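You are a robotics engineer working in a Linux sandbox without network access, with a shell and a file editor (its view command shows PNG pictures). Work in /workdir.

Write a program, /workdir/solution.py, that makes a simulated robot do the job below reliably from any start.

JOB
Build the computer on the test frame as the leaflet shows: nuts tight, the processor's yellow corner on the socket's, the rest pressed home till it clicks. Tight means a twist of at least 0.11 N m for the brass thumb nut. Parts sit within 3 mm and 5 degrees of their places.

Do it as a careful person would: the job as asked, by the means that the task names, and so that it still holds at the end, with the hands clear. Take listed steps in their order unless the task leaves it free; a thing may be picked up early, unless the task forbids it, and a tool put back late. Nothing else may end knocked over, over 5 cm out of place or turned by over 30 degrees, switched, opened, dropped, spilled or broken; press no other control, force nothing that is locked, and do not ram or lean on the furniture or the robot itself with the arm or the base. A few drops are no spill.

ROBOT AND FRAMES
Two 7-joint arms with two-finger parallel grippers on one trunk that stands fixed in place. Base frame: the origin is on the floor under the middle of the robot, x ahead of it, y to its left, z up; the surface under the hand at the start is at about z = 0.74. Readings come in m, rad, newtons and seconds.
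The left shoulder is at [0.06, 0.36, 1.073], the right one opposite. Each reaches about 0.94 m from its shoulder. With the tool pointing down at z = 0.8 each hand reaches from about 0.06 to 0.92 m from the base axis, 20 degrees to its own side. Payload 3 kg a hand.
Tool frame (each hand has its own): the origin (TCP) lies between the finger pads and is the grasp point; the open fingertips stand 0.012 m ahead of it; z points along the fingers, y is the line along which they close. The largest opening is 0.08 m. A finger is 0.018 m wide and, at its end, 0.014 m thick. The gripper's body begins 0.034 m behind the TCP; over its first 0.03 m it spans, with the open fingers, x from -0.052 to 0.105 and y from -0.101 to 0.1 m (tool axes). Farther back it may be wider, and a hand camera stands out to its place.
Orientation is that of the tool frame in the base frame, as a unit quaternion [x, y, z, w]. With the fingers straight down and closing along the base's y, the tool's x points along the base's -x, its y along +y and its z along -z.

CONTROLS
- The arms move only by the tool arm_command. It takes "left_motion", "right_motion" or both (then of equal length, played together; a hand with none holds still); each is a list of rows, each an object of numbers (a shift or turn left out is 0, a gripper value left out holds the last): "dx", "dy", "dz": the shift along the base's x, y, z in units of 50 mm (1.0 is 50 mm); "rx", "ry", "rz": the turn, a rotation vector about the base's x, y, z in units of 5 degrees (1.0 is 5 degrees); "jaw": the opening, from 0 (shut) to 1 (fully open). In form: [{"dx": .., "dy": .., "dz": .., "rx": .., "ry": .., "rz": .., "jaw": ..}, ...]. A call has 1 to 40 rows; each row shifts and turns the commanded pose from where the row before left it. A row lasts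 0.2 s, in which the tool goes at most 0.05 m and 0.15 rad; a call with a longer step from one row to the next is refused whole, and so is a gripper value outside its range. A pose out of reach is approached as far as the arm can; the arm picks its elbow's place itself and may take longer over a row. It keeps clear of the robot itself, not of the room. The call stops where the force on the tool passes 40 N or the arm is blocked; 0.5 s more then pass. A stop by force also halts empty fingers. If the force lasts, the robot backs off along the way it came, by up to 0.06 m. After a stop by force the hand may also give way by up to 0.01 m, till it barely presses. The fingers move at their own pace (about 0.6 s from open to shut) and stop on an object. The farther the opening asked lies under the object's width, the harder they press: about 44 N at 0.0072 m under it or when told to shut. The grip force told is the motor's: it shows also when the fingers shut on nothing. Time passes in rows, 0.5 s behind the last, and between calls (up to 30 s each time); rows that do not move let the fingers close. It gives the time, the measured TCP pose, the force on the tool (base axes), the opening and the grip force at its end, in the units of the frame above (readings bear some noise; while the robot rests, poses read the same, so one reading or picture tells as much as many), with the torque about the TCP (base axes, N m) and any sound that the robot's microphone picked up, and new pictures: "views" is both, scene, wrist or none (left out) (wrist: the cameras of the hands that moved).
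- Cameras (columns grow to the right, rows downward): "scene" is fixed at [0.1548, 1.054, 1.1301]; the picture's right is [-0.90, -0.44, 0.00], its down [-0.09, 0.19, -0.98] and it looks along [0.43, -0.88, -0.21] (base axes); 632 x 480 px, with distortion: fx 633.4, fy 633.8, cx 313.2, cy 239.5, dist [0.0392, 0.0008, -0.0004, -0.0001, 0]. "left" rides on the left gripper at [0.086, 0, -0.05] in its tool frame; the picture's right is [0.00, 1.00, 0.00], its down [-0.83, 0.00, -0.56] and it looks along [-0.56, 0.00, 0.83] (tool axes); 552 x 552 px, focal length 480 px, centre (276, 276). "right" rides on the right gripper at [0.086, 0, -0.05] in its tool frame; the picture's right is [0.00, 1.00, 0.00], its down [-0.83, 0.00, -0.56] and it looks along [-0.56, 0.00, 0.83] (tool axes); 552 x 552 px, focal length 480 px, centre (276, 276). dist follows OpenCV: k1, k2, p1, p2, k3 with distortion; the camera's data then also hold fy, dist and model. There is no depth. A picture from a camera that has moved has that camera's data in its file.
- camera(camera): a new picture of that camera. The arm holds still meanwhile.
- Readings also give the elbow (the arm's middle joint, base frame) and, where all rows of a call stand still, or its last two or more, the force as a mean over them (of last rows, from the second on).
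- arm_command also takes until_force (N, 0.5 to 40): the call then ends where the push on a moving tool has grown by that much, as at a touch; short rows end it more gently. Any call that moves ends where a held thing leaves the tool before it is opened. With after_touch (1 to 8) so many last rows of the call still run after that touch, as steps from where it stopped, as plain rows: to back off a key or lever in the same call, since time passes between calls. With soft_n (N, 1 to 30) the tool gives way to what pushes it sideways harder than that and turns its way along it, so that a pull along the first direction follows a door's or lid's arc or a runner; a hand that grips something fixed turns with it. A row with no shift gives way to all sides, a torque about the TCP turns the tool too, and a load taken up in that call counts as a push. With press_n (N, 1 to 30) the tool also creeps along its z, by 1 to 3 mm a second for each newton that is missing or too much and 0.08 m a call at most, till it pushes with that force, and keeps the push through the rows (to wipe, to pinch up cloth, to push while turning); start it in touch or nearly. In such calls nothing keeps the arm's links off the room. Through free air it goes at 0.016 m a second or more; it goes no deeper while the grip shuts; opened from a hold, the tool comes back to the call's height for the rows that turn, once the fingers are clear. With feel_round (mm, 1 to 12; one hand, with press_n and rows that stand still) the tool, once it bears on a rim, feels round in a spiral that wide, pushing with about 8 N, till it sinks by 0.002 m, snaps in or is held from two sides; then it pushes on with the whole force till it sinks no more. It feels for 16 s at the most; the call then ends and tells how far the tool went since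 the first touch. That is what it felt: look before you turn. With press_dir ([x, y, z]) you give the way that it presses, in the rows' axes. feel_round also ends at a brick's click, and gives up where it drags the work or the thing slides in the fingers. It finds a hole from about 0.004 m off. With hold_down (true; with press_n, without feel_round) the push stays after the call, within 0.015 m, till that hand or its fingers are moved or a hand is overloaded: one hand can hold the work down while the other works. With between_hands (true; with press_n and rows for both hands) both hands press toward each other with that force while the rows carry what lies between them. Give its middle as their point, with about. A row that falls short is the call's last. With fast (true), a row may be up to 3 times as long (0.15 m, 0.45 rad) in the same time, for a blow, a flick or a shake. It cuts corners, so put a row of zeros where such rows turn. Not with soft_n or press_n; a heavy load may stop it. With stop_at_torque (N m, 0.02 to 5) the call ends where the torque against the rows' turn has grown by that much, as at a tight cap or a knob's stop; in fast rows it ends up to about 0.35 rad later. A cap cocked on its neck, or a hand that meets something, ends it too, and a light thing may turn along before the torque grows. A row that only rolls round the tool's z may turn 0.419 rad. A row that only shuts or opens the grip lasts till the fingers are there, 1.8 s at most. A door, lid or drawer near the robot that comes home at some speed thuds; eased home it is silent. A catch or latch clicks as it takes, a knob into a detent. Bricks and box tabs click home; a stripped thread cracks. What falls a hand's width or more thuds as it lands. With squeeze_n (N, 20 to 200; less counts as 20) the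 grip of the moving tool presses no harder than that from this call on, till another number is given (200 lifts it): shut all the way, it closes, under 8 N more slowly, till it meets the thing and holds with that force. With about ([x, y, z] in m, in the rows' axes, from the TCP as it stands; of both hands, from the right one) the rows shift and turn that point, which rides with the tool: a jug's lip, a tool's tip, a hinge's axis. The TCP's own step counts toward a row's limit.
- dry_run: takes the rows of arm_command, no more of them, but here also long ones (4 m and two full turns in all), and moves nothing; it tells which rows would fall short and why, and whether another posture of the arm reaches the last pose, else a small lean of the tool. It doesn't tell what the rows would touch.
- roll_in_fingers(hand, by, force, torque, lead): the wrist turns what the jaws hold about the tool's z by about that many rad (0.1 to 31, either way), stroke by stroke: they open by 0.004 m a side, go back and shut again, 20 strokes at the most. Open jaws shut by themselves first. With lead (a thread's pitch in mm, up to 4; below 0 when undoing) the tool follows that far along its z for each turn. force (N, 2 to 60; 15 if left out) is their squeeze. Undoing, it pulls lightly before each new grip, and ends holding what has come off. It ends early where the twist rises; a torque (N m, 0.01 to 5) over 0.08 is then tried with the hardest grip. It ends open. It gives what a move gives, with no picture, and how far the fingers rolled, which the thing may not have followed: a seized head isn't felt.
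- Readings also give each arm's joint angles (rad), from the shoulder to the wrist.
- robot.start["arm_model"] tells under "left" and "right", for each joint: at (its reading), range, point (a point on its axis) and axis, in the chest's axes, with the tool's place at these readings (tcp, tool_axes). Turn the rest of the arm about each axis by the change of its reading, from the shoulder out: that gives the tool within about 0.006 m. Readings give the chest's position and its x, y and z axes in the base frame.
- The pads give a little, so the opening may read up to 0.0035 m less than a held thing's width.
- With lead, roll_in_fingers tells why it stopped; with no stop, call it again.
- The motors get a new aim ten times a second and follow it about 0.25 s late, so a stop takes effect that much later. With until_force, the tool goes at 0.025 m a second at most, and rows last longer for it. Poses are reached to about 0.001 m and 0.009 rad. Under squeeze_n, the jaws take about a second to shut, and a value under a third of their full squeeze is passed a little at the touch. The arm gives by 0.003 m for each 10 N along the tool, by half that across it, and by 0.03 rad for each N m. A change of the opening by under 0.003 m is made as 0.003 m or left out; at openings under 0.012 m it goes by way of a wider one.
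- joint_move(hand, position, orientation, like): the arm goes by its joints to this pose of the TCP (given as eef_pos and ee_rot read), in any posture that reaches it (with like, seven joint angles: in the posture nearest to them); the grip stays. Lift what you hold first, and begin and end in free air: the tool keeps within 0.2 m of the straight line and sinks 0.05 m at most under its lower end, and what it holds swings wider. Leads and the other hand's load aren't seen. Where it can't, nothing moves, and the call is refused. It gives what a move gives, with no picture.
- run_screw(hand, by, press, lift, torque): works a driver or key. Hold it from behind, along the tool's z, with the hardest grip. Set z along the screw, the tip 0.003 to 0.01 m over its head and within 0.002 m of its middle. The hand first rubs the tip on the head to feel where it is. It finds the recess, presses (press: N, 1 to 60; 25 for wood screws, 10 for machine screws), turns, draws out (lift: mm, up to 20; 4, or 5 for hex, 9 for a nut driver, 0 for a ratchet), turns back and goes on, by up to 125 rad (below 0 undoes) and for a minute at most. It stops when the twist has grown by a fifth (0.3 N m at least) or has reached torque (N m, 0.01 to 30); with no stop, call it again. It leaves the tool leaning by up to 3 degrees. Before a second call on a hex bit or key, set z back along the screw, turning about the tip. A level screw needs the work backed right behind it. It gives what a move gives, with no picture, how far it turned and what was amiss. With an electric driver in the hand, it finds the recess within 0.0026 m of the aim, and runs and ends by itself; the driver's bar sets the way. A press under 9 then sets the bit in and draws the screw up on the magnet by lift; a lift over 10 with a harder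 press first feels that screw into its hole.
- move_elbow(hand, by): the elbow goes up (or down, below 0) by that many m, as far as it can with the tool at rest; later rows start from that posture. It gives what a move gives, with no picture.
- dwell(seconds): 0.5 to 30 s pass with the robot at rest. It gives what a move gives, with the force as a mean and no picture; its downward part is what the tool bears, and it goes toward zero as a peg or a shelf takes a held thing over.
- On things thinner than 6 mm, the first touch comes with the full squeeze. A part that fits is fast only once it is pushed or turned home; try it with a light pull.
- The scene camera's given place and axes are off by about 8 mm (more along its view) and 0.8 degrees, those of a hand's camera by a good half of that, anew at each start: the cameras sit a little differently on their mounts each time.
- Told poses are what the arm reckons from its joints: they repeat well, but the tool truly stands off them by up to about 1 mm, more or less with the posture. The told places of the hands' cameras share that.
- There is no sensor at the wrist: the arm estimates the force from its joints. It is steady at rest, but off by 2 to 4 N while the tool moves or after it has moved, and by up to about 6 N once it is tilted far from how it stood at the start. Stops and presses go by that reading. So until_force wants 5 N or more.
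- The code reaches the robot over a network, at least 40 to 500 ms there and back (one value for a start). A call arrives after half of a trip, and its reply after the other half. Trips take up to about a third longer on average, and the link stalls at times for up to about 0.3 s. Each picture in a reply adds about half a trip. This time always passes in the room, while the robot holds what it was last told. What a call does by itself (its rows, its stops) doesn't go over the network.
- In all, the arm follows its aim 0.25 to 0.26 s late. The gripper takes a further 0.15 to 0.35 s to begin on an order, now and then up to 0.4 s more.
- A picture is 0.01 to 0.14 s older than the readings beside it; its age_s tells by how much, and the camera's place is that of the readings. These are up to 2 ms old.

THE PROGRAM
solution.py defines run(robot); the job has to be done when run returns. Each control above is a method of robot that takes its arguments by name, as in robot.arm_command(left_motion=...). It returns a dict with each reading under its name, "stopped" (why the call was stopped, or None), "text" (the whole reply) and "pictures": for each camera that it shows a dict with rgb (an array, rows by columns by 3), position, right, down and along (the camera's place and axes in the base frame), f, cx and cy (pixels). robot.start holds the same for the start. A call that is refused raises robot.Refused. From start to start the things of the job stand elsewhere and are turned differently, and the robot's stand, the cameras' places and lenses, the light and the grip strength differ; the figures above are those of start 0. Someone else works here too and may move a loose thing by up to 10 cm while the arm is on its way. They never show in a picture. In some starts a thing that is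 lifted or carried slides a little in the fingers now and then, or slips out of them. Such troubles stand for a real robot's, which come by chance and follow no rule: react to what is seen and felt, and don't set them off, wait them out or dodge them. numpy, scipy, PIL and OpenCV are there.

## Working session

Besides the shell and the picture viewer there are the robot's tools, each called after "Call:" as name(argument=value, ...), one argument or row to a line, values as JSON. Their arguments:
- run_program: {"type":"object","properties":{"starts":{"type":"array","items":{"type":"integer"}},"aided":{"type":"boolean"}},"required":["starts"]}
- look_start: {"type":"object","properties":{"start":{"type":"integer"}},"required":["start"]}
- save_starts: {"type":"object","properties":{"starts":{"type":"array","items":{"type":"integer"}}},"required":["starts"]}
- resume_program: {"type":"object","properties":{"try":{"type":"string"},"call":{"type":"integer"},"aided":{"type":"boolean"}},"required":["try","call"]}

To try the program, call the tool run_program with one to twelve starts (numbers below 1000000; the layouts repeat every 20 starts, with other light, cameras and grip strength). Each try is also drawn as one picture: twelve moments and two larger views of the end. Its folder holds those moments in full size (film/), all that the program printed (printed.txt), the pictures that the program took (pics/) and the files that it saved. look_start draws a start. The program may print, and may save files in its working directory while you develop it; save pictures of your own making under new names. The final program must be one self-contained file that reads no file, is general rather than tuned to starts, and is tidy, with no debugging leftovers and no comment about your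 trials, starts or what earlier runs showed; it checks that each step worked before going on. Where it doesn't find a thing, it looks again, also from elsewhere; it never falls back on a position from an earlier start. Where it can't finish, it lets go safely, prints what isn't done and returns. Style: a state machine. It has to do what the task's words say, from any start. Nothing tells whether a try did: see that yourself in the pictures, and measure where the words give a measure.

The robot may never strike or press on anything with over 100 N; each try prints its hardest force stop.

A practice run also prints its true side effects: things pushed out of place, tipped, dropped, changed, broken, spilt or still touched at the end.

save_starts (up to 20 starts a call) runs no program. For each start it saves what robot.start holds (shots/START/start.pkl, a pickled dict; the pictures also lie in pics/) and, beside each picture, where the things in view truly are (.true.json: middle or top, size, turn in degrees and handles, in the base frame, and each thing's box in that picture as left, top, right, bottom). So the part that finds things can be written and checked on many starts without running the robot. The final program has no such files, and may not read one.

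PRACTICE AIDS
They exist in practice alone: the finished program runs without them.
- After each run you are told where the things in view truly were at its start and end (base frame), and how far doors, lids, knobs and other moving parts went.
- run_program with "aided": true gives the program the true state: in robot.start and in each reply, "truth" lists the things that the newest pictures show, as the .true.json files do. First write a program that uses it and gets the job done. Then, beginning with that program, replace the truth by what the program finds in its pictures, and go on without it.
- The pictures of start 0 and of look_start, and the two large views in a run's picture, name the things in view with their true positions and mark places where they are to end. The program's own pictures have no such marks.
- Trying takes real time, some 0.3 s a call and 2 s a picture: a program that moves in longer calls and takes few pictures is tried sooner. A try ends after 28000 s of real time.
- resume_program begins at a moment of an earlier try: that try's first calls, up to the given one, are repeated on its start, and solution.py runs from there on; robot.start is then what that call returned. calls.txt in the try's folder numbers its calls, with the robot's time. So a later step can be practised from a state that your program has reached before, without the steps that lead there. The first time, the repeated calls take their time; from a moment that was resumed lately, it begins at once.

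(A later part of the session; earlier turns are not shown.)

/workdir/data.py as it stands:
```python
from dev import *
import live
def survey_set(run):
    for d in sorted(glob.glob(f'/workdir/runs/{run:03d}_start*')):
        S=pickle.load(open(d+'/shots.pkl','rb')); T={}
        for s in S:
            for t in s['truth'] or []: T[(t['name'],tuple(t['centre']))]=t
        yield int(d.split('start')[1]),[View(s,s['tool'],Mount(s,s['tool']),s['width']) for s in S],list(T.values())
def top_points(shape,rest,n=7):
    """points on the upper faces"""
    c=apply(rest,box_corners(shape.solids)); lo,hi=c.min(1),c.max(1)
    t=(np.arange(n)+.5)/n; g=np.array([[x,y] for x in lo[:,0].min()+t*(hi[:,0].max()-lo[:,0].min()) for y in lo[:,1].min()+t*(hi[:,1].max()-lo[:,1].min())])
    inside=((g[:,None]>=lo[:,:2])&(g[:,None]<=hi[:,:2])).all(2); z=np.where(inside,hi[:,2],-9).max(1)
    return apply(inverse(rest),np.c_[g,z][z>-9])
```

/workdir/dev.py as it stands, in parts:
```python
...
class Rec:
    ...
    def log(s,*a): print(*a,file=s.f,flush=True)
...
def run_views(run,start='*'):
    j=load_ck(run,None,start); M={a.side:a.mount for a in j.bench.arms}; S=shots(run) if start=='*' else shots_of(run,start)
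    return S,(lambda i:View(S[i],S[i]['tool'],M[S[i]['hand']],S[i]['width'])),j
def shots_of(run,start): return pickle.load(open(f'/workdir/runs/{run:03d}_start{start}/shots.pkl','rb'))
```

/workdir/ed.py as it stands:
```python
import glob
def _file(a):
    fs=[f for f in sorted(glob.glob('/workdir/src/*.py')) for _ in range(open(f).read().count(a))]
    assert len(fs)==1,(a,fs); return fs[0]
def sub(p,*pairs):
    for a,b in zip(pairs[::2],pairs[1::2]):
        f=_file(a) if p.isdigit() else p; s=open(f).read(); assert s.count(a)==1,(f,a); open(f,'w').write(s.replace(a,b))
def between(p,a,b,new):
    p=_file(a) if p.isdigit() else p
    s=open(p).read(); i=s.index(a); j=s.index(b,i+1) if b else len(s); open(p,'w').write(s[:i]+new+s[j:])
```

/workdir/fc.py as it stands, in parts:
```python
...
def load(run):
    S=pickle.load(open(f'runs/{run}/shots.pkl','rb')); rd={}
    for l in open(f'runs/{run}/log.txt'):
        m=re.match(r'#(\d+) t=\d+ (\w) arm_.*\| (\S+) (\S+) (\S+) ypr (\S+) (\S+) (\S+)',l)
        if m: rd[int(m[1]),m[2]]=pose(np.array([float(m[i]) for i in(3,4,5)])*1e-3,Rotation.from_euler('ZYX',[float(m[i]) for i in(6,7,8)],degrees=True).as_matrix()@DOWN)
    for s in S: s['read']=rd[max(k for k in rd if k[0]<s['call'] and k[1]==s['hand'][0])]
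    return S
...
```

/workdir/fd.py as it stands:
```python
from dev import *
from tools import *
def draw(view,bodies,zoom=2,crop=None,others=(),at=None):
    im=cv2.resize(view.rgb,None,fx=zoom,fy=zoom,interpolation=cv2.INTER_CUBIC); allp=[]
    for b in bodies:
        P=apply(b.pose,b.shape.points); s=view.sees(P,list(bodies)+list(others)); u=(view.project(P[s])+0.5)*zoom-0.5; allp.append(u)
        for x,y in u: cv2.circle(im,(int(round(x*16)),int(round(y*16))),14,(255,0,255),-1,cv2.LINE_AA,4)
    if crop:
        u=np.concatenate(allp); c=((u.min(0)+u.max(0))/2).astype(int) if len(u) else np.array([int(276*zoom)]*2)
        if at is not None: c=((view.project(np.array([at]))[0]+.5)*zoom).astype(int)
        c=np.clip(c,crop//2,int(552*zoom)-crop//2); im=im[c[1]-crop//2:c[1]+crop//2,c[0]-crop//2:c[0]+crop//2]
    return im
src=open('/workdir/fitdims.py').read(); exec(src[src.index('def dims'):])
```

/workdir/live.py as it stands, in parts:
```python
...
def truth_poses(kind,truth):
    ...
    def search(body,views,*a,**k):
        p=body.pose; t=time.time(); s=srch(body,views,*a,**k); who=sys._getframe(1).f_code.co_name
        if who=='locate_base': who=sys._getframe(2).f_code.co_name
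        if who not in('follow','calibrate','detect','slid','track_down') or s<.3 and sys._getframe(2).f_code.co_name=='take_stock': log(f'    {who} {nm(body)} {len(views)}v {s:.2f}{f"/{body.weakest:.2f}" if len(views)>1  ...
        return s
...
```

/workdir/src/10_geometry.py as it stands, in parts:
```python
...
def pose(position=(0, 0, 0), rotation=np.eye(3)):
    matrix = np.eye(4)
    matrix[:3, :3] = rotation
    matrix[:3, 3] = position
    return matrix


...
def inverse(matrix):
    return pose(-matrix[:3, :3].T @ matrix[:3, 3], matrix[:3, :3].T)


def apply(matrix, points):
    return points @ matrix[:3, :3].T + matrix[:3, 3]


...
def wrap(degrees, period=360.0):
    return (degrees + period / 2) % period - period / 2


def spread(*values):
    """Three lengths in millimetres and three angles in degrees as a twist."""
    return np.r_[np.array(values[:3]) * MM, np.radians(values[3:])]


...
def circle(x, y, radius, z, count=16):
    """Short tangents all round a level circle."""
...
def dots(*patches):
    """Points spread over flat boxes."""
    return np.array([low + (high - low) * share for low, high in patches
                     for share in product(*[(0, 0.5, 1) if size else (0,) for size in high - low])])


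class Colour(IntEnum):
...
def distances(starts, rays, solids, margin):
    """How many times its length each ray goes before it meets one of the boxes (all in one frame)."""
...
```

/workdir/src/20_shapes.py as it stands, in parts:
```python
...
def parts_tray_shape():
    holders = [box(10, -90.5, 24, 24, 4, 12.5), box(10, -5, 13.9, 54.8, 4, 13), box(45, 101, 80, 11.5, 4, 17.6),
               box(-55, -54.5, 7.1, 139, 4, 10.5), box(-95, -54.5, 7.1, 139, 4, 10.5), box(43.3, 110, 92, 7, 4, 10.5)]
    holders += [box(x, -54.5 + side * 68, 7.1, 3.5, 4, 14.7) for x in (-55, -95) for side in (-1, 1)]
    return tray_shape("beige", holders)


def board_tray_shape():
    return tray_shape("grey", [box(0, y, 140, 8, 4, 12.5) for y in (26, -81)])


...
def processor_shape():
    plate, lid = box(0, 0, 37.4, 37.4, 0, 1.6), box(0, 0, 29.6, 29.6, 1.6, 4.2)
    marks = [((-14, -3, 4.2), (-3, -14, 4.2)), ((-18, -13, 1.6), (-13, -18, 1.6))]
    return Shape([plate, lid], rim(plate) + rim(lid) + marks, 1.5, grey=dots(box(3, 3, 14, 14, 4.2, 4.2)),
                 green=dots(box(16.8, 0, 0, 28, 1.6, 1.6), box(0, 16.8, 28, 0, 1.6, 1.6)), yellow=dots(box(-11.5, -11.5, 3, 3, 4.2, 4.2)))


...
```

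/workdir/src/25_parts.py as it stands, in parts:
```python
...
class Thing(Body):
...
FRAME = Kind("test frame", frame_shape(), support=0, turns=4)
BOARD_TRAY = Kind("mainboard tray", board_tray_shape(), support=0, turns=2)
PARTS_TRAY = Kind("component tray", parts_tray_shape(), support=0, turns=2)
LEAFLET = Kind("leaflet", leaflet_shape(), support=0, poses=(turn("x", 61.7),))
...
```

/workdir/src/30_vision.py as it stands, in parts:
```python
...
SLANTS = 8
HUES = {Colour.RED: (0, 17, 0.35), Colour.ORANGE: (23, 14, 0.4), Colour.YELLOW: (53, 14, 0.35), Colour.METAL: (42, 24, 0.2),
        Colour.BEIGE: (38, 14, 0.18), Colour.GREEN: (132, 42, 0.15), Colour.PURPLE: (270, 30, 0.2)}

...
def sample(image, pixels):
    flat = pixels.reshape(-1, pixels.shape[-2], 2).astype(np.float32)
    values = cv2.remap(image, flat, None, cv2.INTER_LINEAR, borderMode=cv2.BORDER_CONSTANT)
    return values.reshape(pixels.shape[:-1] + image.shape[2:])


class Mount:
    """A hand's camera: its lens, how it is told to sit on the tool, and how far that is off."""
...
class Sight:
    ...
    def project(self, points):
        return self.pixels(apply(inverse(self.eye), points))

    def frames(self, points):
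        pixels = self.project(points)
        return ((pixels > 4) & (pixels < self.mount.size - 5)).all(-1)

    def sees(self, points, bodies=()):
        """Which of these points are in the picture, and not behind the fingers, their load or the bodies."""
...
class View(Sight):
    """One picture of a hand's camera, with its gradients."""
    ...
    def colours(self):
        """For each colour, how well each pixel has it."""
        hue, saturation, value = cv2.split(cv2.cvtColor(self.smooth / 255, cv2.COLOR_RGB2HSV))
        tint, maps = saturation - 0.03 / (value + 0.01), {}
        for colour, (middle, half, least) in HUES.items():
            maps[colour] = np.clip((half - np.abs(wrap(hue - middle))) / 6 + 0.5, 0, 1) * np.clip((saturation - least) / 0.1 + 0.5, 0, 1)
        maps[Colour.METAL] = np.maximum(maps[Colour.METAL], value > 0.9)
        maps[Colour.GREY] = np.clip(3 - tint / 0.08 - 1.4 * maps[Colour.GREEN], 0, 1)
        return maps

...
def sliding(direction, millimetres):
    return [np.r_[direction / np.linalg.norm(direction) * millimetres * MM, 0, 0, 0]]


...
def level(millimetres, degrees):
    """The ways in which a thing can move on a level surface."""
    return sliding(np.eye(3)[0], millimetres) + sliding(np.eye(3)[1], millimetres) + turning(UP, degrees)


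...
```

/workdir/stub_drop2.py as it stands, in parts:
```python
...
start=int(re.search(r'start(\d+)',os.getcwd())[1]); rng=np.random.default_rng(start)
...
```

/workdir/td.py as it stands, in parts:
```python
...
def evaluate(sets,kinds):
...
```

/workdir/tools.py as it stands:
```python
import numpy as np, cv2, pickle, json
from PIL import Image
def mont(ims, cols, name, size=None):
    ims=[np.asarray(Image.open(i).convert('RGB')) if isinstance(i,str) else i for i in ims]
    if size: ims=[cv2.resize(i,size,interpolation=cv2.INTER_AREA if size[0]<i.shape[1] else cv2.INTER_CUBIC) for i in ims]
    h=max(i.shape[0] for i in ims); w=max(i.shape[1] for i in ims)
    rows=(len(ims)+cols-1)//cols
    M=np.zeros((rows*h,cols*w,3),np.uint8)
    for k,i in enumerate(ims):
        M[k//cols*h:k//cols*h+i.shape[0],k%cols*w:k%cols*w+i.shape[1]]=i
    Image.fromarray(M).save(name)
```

View /workdir/v.png

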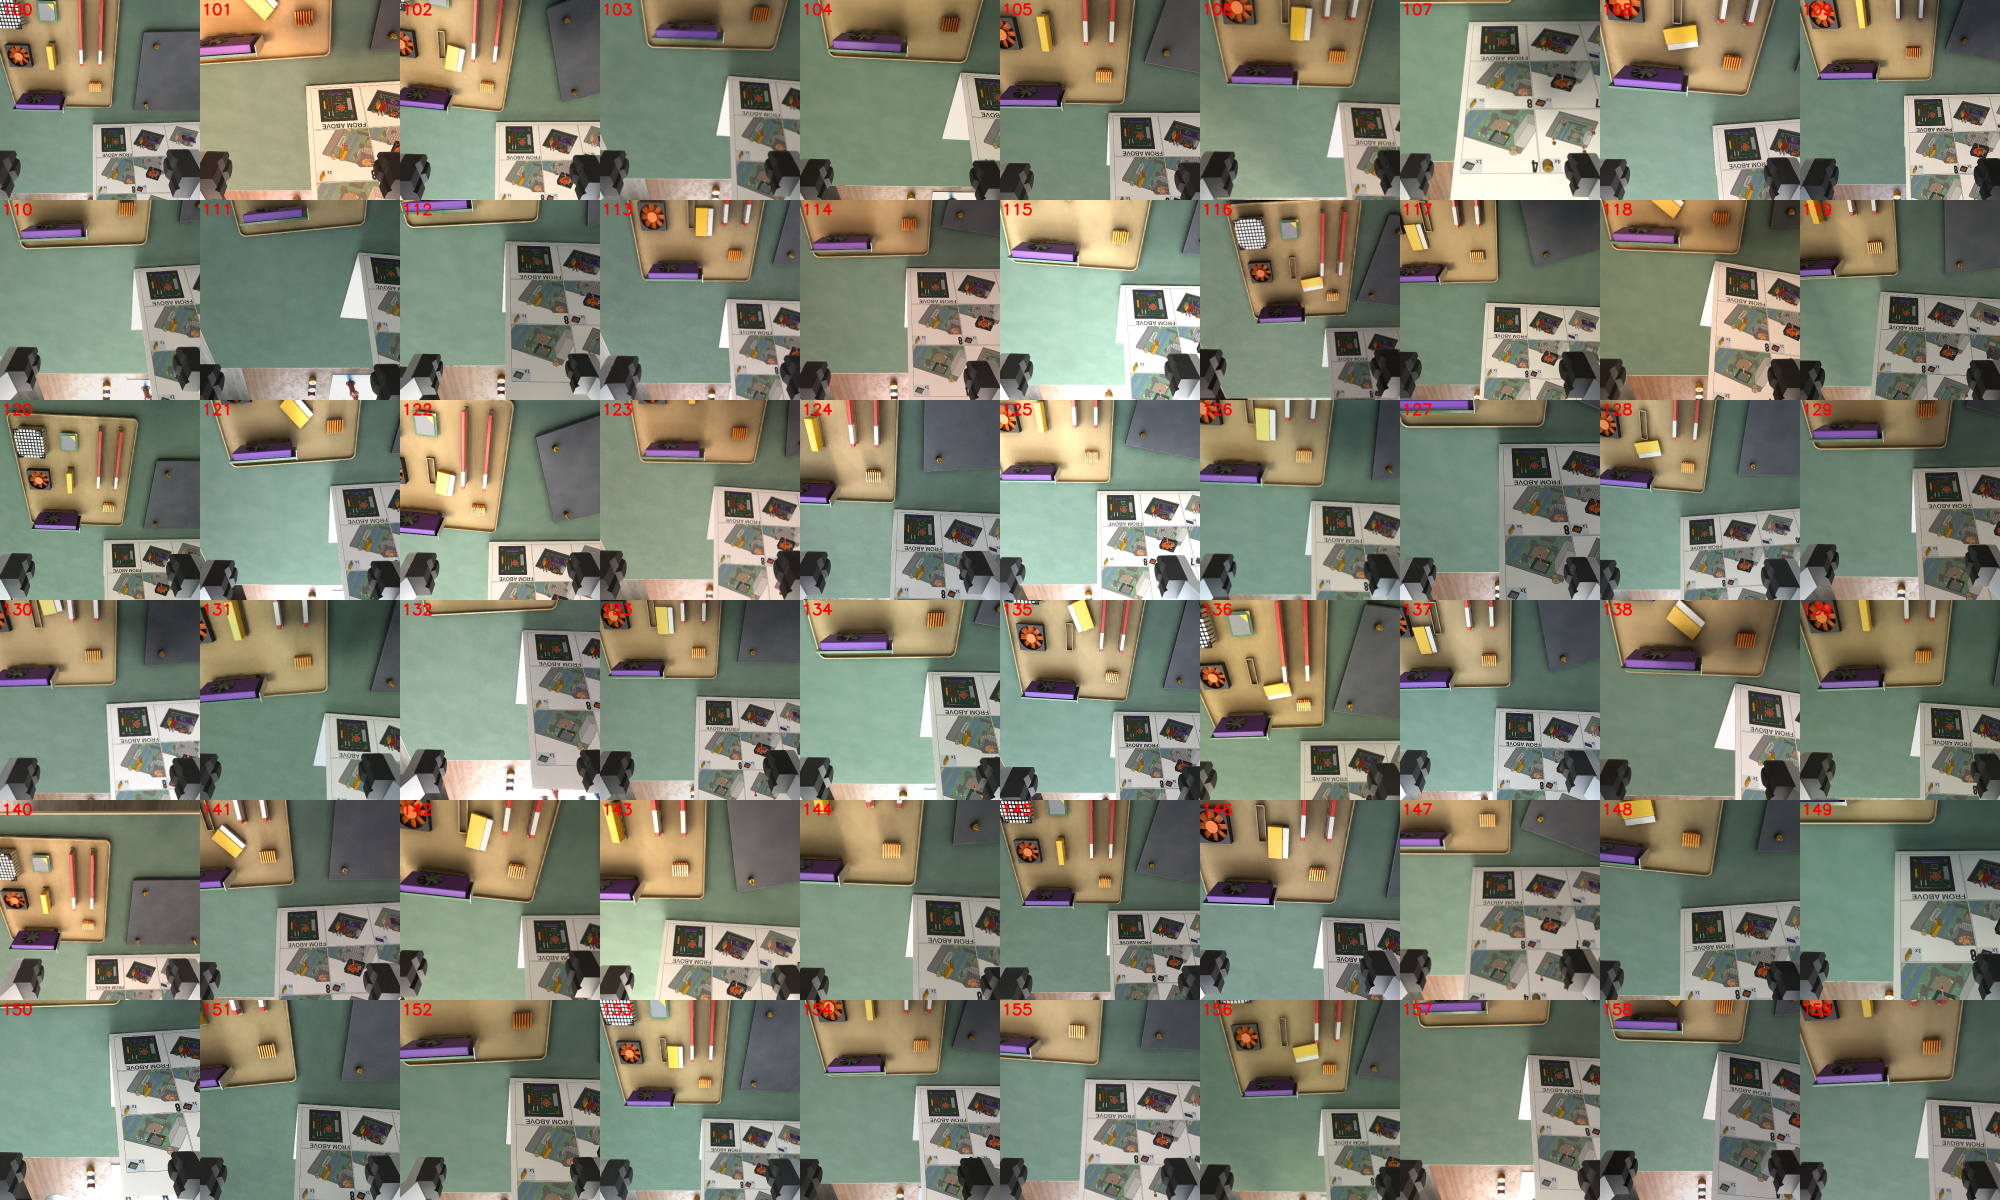

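```bash
cd /workdir; ls runs | cut -d_ -f1 | uniq -c | awk '$1>3{printf "%s:%s ",$2,$1}'; echo; cat > wb.py <<'E'
from fd import *
def start_views(s):
    st=pickle.load(open(f'shots/{s}/start.pkl','rb')); out=[]
    for h in('left','right'):
        p=st['pictures'][h]; tool=pose(st[h+'_eef_pos'],Rotation.from_quat(st[h+'_ee_rot']).as_matrix())
        out.append((View(p,tool,Mount(p,tool),st[h+'_grip_width']),json.load(open(f'shots/{s}/pics/000_{h}.true.json'))['things']))
    return out
if __name__=='__main__':
    rows=[]; ims=[]
    for s in range(100,160):
        for v,T in start_views(s):
            P=apply(v.tool,np.array([[x,side*y,z] for x in(9,) for side in(-1,1) for y in np.arange(44,54,1.) for z in np.arange(-14,8,1.)])*MM)
            u=v.project(P); ok=v.frames(P); c=sample(v.smooth,u[ok]); c=c[c.max(1)<245]
            f=c.sum(0)/c.sum()*3
            rgb=v.smooth.reshape(-1,3); ch=rgb/rgb.sum(1,keepdims=True)*3; g=ch[(ch[:,1]>ch[:,0])&(ch[:,1]>ch[:,2])&(ch[:,1]>1.06)&(rgb.max(1)<245)]
            t=np.median(g,0); rows.append(np.r_[s,f,t,c.mean(),ok.mean()])
            if s in(101,115,146):
                im=v.rgb.copy()
                for x,y in u[ok][::7]: cv2.circle(im,(int(x),int(y)),0,(255,0,255),-1)
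                ims.append(im[300:])
    R=np.array(rows); mont(ims,2,'v.png')
    lf=np.log(R[:,[1,3]]/R[:,2:3]); lt=np.log(R[:,[4,6]]/R[:,5:6])
    print('finger',lf.mean(0),lf.std(0),lf.min(0),lf.max(0)); print('table',lt.mean(0),lt.std(0)); print('diff',(lt-lf).mean(0),(lt-lf).std(0), R[:,7].min(),R[:,8].min())
    print('left-right finger',(lf[::2]-lf[1::2]).std(0))
E
OMP_NUM_THREADS=1 python3 wb.py
```

```text
026:12 027:4 029:4 030:4 033:4 034:4 035:4 036:4 
finger [ 6.12607947e-05 -4.72241937e-02] [0.04799677 0.05585543] [-0.10228643 -0.22479825] [0.23697191 0.11715174]
table [-0.17574162 -0.14255607] [0.03943888 0.03793924]
diff [-0.17580288 -0.09533188] [0.02873391 0.03530837] 29.997560501098633 0.15681818181818183
left-right finger [0.05645271 0.05352633]
```

View /workdir/v.png

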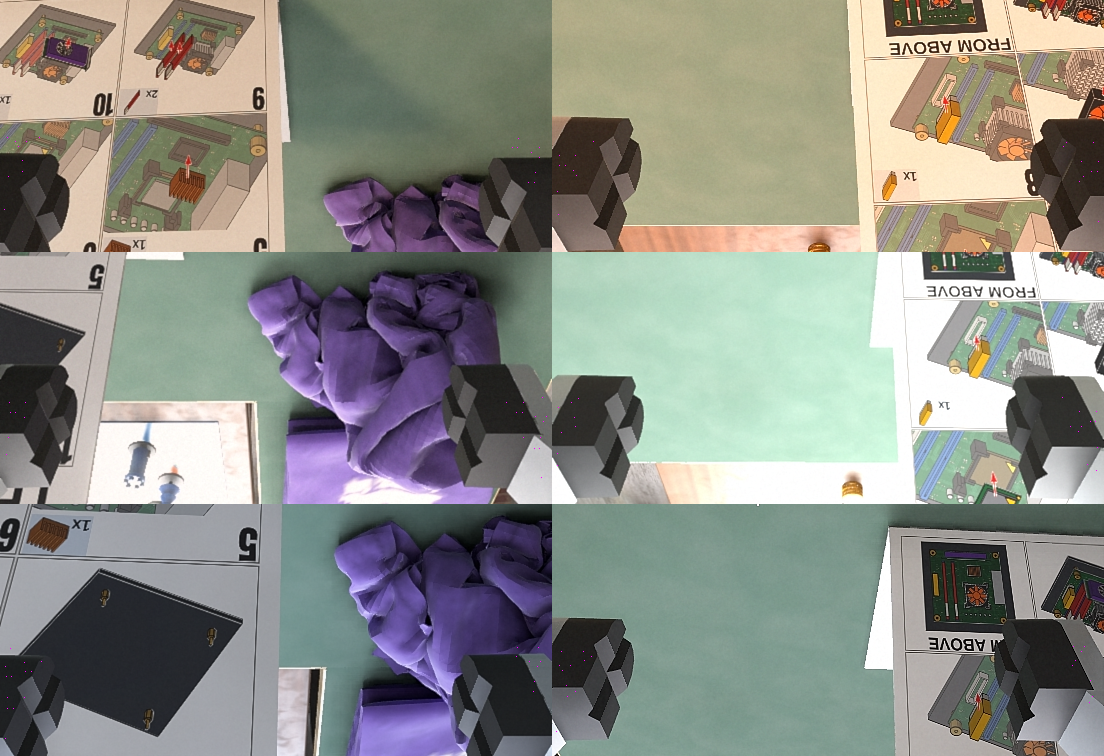

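```bash
cd /workdir; cat > mkcol.py <<'E'
from wb import *
import live
cv2.setNumThreads(1)
def finger_white(v):
    g=np.stack(np.meshgrid(np.arange(4,552,8),np.arange(4,552,8)),-1).reshape(-1,2)
    eye=inverse(v.tool)@v.eye; rays=np.c_[(g-v.mount.centre)/v.mount.focal,np.ones(len(g))]@eye[:3,:3].T
    on=distances(eye[:3,3],rays,v.fingers,-3*MM)<1
    c=v.smooth[g[on,1],g[on,0]]; c=c[c.max(1)<245]
    return c.sum(0)/c.sum()*3,len(c),g[on]
D=[]
def collect(s,v,T):
    w=finger_white(v)[0]
    things=[]
    for k in PARTS+FURNITURE:
        for Ts in live.truth_poses(k,T):
            best=None
            for P in Ts:
                f=Thing(k,P)
                if v.sees(f.points).mean()<.6: continue
                search(f,[v],level(9,3)+sliding(f.middle-v.eye[:3,3],7),spread(30,30,10,.4,.4,30))
                if best is None or f.support>best.support: best=f
            if best and best.support>.36: things.append(best)
    for f in things:
        for col,P in f.shape.paint.items():
            P=apply(f.pose,P); P=P[v.sees(P,things)]
            if len(P)>2: D.append((s,f.kind.name,col.name,sample(v.smooth,v.project(P)),w,np.linalg.norm(f.middle-v.eye[:3,3])))
if __name__=='__main__':
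    part=int(sys.argv[1])
    if part==0:
        for s in list(range(20))+list(range(100,160)):
            for v,T in start_views(s): collect(s,v,T)
    else:
        from data import survey_set
        for s,views,T in survey_set(26):
            for v in views: collect(s,v,T)
        for st in(60,61,62,73):
            S=shots_of(36,st); T={}
            for s in S[:8]:
                for t in s['truth'] or []: T[(t['name'],tuple(t['centre']))]=t
            for s in S[:8]: collect(st,View(s,s['tool'],Mount(s,s['tool']),s['width']),list(T.values()))
    pickle.dump(D,open(f'tmp/col{part}.pkl','wb'))
E
(OMP_NUM_THREADS=1 python3 mkcol.py 0 & OMP_NUM_THREADS=1 python3 mkcol.py 1; wait); cat > t.py <<'E'
from fd import *
D=pickle.load(open('tmp/col0.pkl','rb'))+pickle.load(open('tmp/col1.pkl','rb'))
def hsv(c): return cv2.cvtColor((c/255).astype(np.float32).reshape(1,-1,3),cv2.COLOR_RGB2HSV)[0]
from collections import defaultdict
G=defaultdict(list)
for s,n,c,rgb,w,d in D: G[c,n].append((s,rgb,w))
for (c,n),L in sorted(G.items()):
    out=f'{c:7}{n[:12]:13}{len(L):4} '
    for wb in(0,1):
        M=np.array([hsv(np.median(rgb,0)/(w if wb else 1))[0] for s,rgb,w in L]); M[:,0]=np.where((M[:,0]>330),M[:,0]-360,M[:,0])
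        out+=f"| h {np.percentile(M[:,0],[0,3,50,97,100]).round(0)} s {np.percentile(M[:,1],[0,3,50,97,100]).round(2)}" if c!='GREY' else f"| s {np.percentile(M[:,1]-.03/(M[:,2]+.01),[50,90,97,100]).round(2)}"
    print(re.sub(r' +',' ',out))
E
python3 t.py
```

```text
BEIGE component tr 33 | h [31. 32. 36. 45. 61.] s [0.24 0.29 0.41 0.48 0.49]| h [28. 30. 35. 39. 41.] s [0.33 0.33 0.38 0.44 0.45]
GREEN mainboard 69 | h [ 63. 121. 136. 150. 168.] s [0.14 0.16 0.55 0.65 0.66]| h [128. 133. 139. 151. 164.] s [0.1 0.12 0.55 0.65 0.67]
GREEN processor 56 | h [ 91. 103. 123. 145. 150.] s [0.15 0.18 0.33 0.46 0.48]| h [101. 106. 133. 146. 147.] s [0.14 0.16 0.31 0.47 0.48]
GREY fan 49 | s [-0.03 0.06 0.07 0.1 ]| s [-0.04 0.01 0.06 0.07]
GREY heat sink 36 | s [-0.01 0.03 0.09 0.09]| s [0.02 0.06 0.08 0.11]
GREY mainboard 67 | s [0. 0.05 0.07 0.09]| s [-0.01 0.04 0.08 0.21]
GREY mainboard tr 57 | s [-0.1 -0.02 0.02 0.05]| s [-0.12 -0.08 -0.05 -0.02]
GREY memory modul 167 | s [0.06 0.11 0.16 0.19]| s [0.02 0.08 0.12 0.23]
GREY processor 56 | s [-0.01 0.07 0.13 0.14]| s [0.02 0.07 0.08 0.09]
GREY test frame 20 | s [-0.04 0.03 0.08 0.12]| s [-0.02 0.03 0.04 0.05]
METAL chipset cool 123 | h [24. 25. 36. 54. 55.] s [0.19 0.24 0.56 0.79 0.9 ]| h [23. 26. 35. 55. 90.] s [0.07 0.19 0.56 0.77 0.91]
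METAL thumb nut 430 | h [-16. 34. 42. 54. 79.] s [0.01 0.2 0.6 0.77 0.86]| h [ 28. 34. 42. 55. 238.] s [0.03 0.15 0.59 0.75 0.86]
ORANGE fan 54 | h [19. 19. 22. 31. 57.] s [0.31 0.43 0.62 0.71 0.72]| h [11. 16. 20. 29. 61.] s [0.27 0.4 0.61 0.7 0.72]
PURPLE graphics car 91 | h [-22. 262. 277. 312. 319.] s [0.32 0.34 0.41 0.49 0.51]| h [-28. 267. 273. 303. 328.] s [0.32 0.33 0.44 0.5 0.51]
RED memory modul 157 | h [ 2. 4. 7. 11. 14.] s [0.4 0.53 0.68 0.76 0.79]| h [-0. 3. 6. 10. 12.] s [0.38 0.5 0.68 0.74 0.79]
YELLOW power module 92 | h [38. 40. 46. 60. 60.] s [0.05 0.4 0.64 0.77 0.85]| h [34. 38. 45. 61. 78.] s [0.03 0.38 0.63 0.76 0.86]
YELLOW processor 55 | h [44. 45. 54. 62. 63.] s [0.04 0.27 0.56 0.76 0.76]| h [39. 42. 53. 68. 90.] s [0.02 0.23 0.55 0.73 0.77]
```

```bash
cd /workdir; cat > t.py <<'E'
from fd import *
import live
S,V,j=run_views(36,62)
def hsv(c): return cv2.cvtColor((c/255).astype(np.float32).reshape(1,-1,3),cv2.COLOR_RGB2HSV)[0]
ims=[]
for i,k in [(4,PROCESSOR),(45,PROCESSOR),(79,PROCESSOR),(83,PROCESSOR),(85,PROCESSOR),(86,PROCESSOR),(87,PROCESSOR),(88,PROCESSOR),(4,FAN),(45,FAN)]:
    v=V(i); Ts=live.truth_poses(k,S[i]['truth'])
    if not Ts: print(i,'none'); continue
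    f=Thing(k,Ts[0][0]); search(f,[v],level(9,3)+sliding(f.middle-v.eye[:3,3],7),spread(30,30,10,.4,.4,30))
    o=f'{i} {k.name} sup {f.support:.2f}'
    for col,P in f.shape.paint.items():
        u=v.project(apply(f.pose,P)); c=np.median(sample(v.smooth,u),0); o+=f' | {col.name} {sample(v.colours[col],u).mean():.2f} {c.round()} {hsv(c)[0].round(2)}'
    print(o); ims.append(draw(v,[f],zoom=3,crop=400))
mont(ims,5,'v.png')
E
OMP_NUM_THREADS=1 python3 t.py
```

```text
4 processor sup 0.74 | GREY 1.00 [255. 255. 255.] [322.15   0.     1.  ] | GREEN 1.00 [152. 221. 151.] [118.92   0.32   0.87] | YELLOW 0.00 [252. 254. 197.] [61.46  0.23  1.  ]
45 processor sup 0.74 | GREY 1.00 [254. 248. 242.] [31.84  0.05  1.  ] | GREEN 1.00 [120. 199. 128.] [126.44   0.4    0.78] | YELLOW 0.17 [254. 254. 172.] [59.97  0.32  1.  ]
79 processor sup 0.88 | GREY 1.00 [255. 244. 232.] [32.16  0.09  1.  ] | GREEN 1.00 [126. 199. 133.] [125.54   0.36   0.78] | YELLOW 0.00 [255. 255. 193.] [60.04  0.24  1.  ]
83 processor sup 0.67 | GREY 1.00 [246. 235. 222.] [31.43  0.1   0.97] | GREEN 0.00 [223. 245. 192.] [84.73  0.22  0.96] | YELLOW 0.00 [254. 254. 184.] [60.03  0.28  1.  ]
85 processor sup 0.72 | GREY 1.00 [236. 224. 213.] [30.02  0.1   0.92] | GREEN 0.64 [180. 211. 167.] [102.38   0.21   0.83] | YELLOW 0.01 [255. 254. 180.] [59.78  0.29  1.  ]
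86 processor sup 0.83 | GREY 1.00 [255. 252. 238.] [50.37  0.06  1.  ] | GREEN 1.00 [101. 192. 115.] [129.66   0.48   0.75] | YELLOW 0.00 [255. 255. 223.] [59.48  0.12  1.  ]
87 processor sup 0.75 | GREY 1.00 [255. 255. 252.] [5.715e+01 1.000e-02 1.000e+00] | GREEN 1.00 [125. 185. 135.] [130.02   0.32   0.72] | YELLOW 0.00 [255. 255. 239.] [6.007e+01 6.000e-02 1.000e+00]
88 processor sup 0.81 | GREY 1.00 [252. 243. 234.] [31.78  0.07  0.99] | GREEN 1.00 [177. 236. 178.] [121.34   0.25   0.92] | YELLOW 1.00 [255. 254. 137.] [59.81  0.46  1.  ]
4 fan sup 0.63 | ORANGE 0.00 [255. 251. 177.] [57.05  0.31  1.  ] | GREY 1.00 [154. 143. 135.] [25.42  0.12  0.6 ]
45 fan sup 0.84 | ORANGE 0.00 [255. 229. 157.] [44.13  0.38  1.  ] | GREY 1.00 [139. 129. 123.] [21.46  0.12  0.55]
```

View /workdir/v.png

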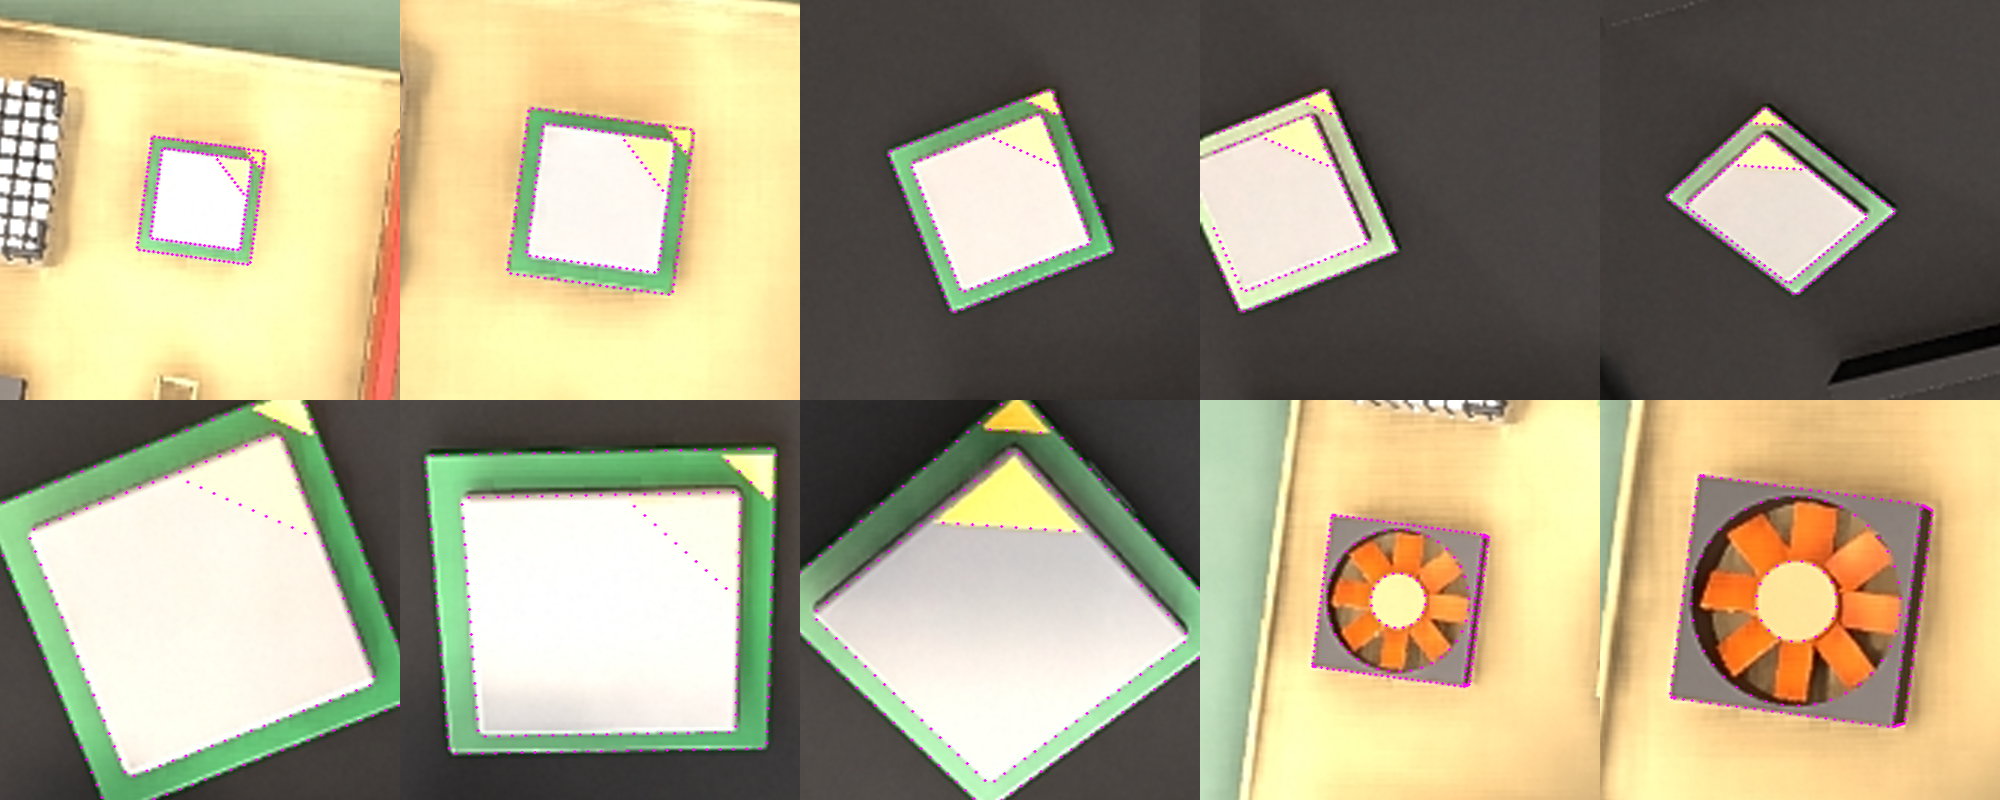

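```bash
cd /workdir; cp -r src src_037pre; cat > e.py <<'E'
from ed import *
sub('30','''HUES = {Colour.RED: (0, 17, 0.35), Colour.ORANGE: (23, 14, 0.4), Colour.YELLOW: (53, 14, 0.35), Colour.METAL: (42, 24, 0.2),
        Colour.BEIGE: (38, 14, 0.18), Colour.GREEN: (132, 42, 0.15), Colour.PURPLE: (270, 30, 0.2)}''',
'''# For each colour: its lowest hue, its highest, its highest in a glare, and its least saturation.
HUES = {Colour.RED: (-17, 17, 24, 0.35), Colour.ORANGE: (9, 37, 64, 0.4), Colour.YELLOW: (36, 67, 70, 0.33), Colour.METAL: (18, 66, 66, 0.2),
        Colour.BEIGE: (24, 52, 66, 0.18), Colour.GREEN: (78, 176, 176, 0.14), Colour.PURPLE: (240, 325, 340, 0.2)}''',
'''        tint, maps = saturation - 0.03 / (value + 0.01), {}
        for colour, (middle, half, least) in HUES.items():
            maps[colour] = np.clip((half - np.abs(wrap(hue - middle))) / 6 + 0.5, 0, 1) * np.clip((saturation - least) / 0.1 + 0.5, 0, 1)
''','''        tint, glare, maps = saturation - 0.03 / (value + 0.01), np.clip((value - 0.94) / 0.04, 0, 1), {}
        for colour, (low, high, highest, least) in HUES.items():
            half = (high - low + glare * (highest - high)) / 2
            vivid = np.clip((saturation - least * (1 - 0.55 * glare)) / 0.1 + 0.5, 0, 1)
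            maps[colour] = vivid * np.clip((half - np.abs(wrap(hue - low - half))) / 6 + 0.5, 0, 1)
''')
sub('20','yellow=dots(box(-11.5, -11.5, 3, 3, 4.2, 4.2)))','''
                 yellow=np.r_[dots(box(-11.5, -11.5, 3, 3, 4.2, 4.2))[::2], dots(box(-16.9, -16.9, 0.6, 0.6, 1.6, 1.6))[::2]])''',
"box(0, 16.8, 28, 0, 1.6, 1.6)), \n","box(0, 16.8, 28, 0, 1.6, 1.6)),\n")
sub('25','board_tray_shape(), support=0, turns=2','board_tray_shape(), support=0, turns=4','parts_tray_shape(), support=0, turns=2','parts_tray_shape(), support=0, turns=4')
E
python3 e.py; cat > td2.py <<'E'
from td import *
import td
def aug(v,g):
    rgb=np.clip(v.rgb*np.array(g),0,255).astype(np.uint8); return View(dict(rgb=rgb),v.tool,v.mount,.08)
def sets(mode):
    if mode=='real':
        for st in(60,61,62,73):
            S=shots_of(36,st); T={}
            for s in S[:7]:
                for t in s['truth'] or []: T[(t['name'],tuple(t['centre']))]=t
            yield st,[View(s,s['tool'],Mount(s,s['tool']),s['width']) for s in S[:7]],list(T.values())
        from wb import start_views
        for st in(101,114,115,116,118,120,122,125,135,136,140,143,145,146,153,156):
            for v,T in start_views(st)[1:]: yield st,[v],T
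        return
    G={'plain':[(1,1,1)],'aug':[(1.45,1.3,1.15),(1.15,1,.85),(1.25,1.35,1.45),(.6,.68,.75)]}[mode]
    for n,(st,views,T) in enumerate(survey_set(26)): yield st,[aug(v,G[n%len(G)]) for v in views[::2]],T
evaluate(sets(sys.argv[1]),PARTS+FURNITURE)
E
export OMP_NUM_THREADS=1; time (python3 td2.py real > a.txt & python3 td2.py aug > b.txt; wait); cat a.txt b.txt
```

```text
mainboard: hit 14 [0.33 0.46 0.62] miss 0 [] fp 0 []
thumb nut: hit 63 [0.36 0.44 0.53] miss 0 [] fp 43 [(0.45, 101, 0), (0.42, 118, 0), (0.41, 101, 0), (0.4, 114, 0)]
processor: hit 15 [0.41 0.57 0.66] miss 0 [] fp 3 [(0.35, 61, 3), (0.34, 60, 3), (0.25, 73, 3)]
chipset cooler: hit 24 [0.68 0.69 0.77] miss 5 [(62, 2), (62, 3), (62, 4), (73, 2), (118, 0)] fp 4 [(0.43, 62, 4), (0.42, 73, 2), (0.37, 62, 2), (0.35, 118, 0)]
heat sink: hit 10 [0.41 0.46 0.52] miss 0 [] fp 4 [(0.35, 135, 0), (0.35, 60, 3), (0.34, 61, 3), (0.31, 62, 3)]
fan: hit 17 [0.56 0.59 0.67] miss 0 [] fp 4 [(0.32, 143, 0), (0.32, 125, 0), (0.27, 118, 0), (0.23, 62, 3)]
power module: hit 19 [0.38 0.47 0.61] miss 2 [(62, 1), (136, 0)] fp 5 [(0.41, 136, 0), (0.4, 101, 0), (0.34, 62, 1), (0.25, 60, 3)]
memory module: hit 37 [0.36 0.46 0.57] miss 0 [] fp 0 []
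graphics card: hit 22 [0.19 0.32 0.48] miss 0 [] fp 0 []
test frame: hit 4 [0.5  0.53 0.6 ] miss 0 [] fp 4 [(0.38, 136, 0), (0.38, 122, 0), (0.37, 73, 2), (0.34, 140, 0)]
mainboard tray: hit 12 [0.58 0.58 0.64] miss 0 [] fp 15 [(0.52, 145, 0), (0.49, 125, 0), (0.49, 120, 0), (0.45, 60, 3)]
component tray: hit 10 [0.56 0.58 0.68] miss 0 [] fp 2 [(0.37, 118, 0), (0.27, 156, 0)]
leaflet: hit 3 [0.37 0.38 0.44] miss 0 [] fp 0 []
mainboard: hit 25 [0.2  0.49 0.59] miss 3 [(21, 1), (25, 0), (25, 1)] fp 0 []
thumb nut: hit 134 [0.24 0.32 0.46] miss 9 [(20, 2), (20, 4), (23, 0), (23, 0), (23, 0), (23, 1)] fp 17 [(0.42, 20, 4), (0.38, 20, 2), (0.37, 29, 3), (0.37, 24, 3)]
processor: hit 11 [0.32 0.39 0.66] miss 1 [(25, 3)] fp 0 []
chipset cooler: hit 10 [0.68 0.72 0.8 ] miss 2 [(20, 1), (32, 3)] fp 4 [(0.32, 25, 0), (0.27, 22, 2), (0.26, 26, 2), (0.25, 31, 2)]
heat sink: hit 1 [0.48 0.48 0.48] miss 0 [] fp 0 []
fan: hit 1 [0.65 0.65 0.65] miss 0 [] fp 1 [(0.22, 21, 2)]
power module: hit 9 [0.37 0.41 0.44] miss 3 [(24, 3), (31, 3), (32, 3)] fp 9 [(0.47, 31, 3), (0.47, 25, 0), (0.4, 24, 1), (0.38, 21, 1)]
memory module: hit 22 [0.3  0.41 0.62] miss 2 [(21, 3), (25, 3)] fp 1 [(0.21, 21, 3)]
graphics card: hit 1 [0.44 0.44 0.44] miss 0 [] fp 1 [(0.31, 28, 2)]
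test frame: hit 0  miss 0 [] fp 1 [(0.39, 32, 3)]
mainboard tray: hit 22 [0.45 0.51 0.66] miss 3 [(21, 0), (24, 0), (25, 1)] fp 1 [(0.22, 23, 3)]
component tray: hit 0  miss 1 [(20, 1)] fp 8 [(0.68, 21, 0), (0.63, 24, 0), (0.51, 25, 1), (0.45, 20, 3)]
leaflet: hit 0  miss 0 [] fp 0 []
real	6m25.717s
user	12m22.204s
sys	0m12.736s
```

```bash
cd /workdir; cat >> td2.py <<'E'
from fd import draw,mont
ims=[]
for s,n,v,f in sorted(FP,key=lambda x:-x[0])[:12]:
    r=int(np.clip(np.ptp(v.project(f.points),axis=0).max()*2*1.8,200,1104))//2*2
    im=cv2.resize(draw(v,[f],crop=r),(300,300),interpolation=cv2.INTER_AREA); cv2.putText(im,f'{n[:14]} {s:.2f}',(2,14),0,.5,(255,0,0)); ims.append(im)
if ims: mont(ims,6,f'tmp/fp_{sys.argv[1]}.png')
E
sed -i 's/^evaluate(sets(sys.argv\[1\]),PARTS+FURNITURE)/evaluate(sets(sys.argv[1]),eval(sys.argv[2]))/' td2.py; export OMP_NUM_THREADS=1; time (python3 td2.py real "[COOLER,POWER,*TRAYS,FRAME]" > a.txt & python3 td2.py aug "[COOLER,POWER,*TRAYS,FRAME]" > b.txt; wait); python3 -c "
from tools import *
mont(['tmp/fp_real.png','tmp/fp_aug.png'],1,'v.png')"
```

```text
real	1m50.889s
user	3m18.059s
sys	0m5.507s
```

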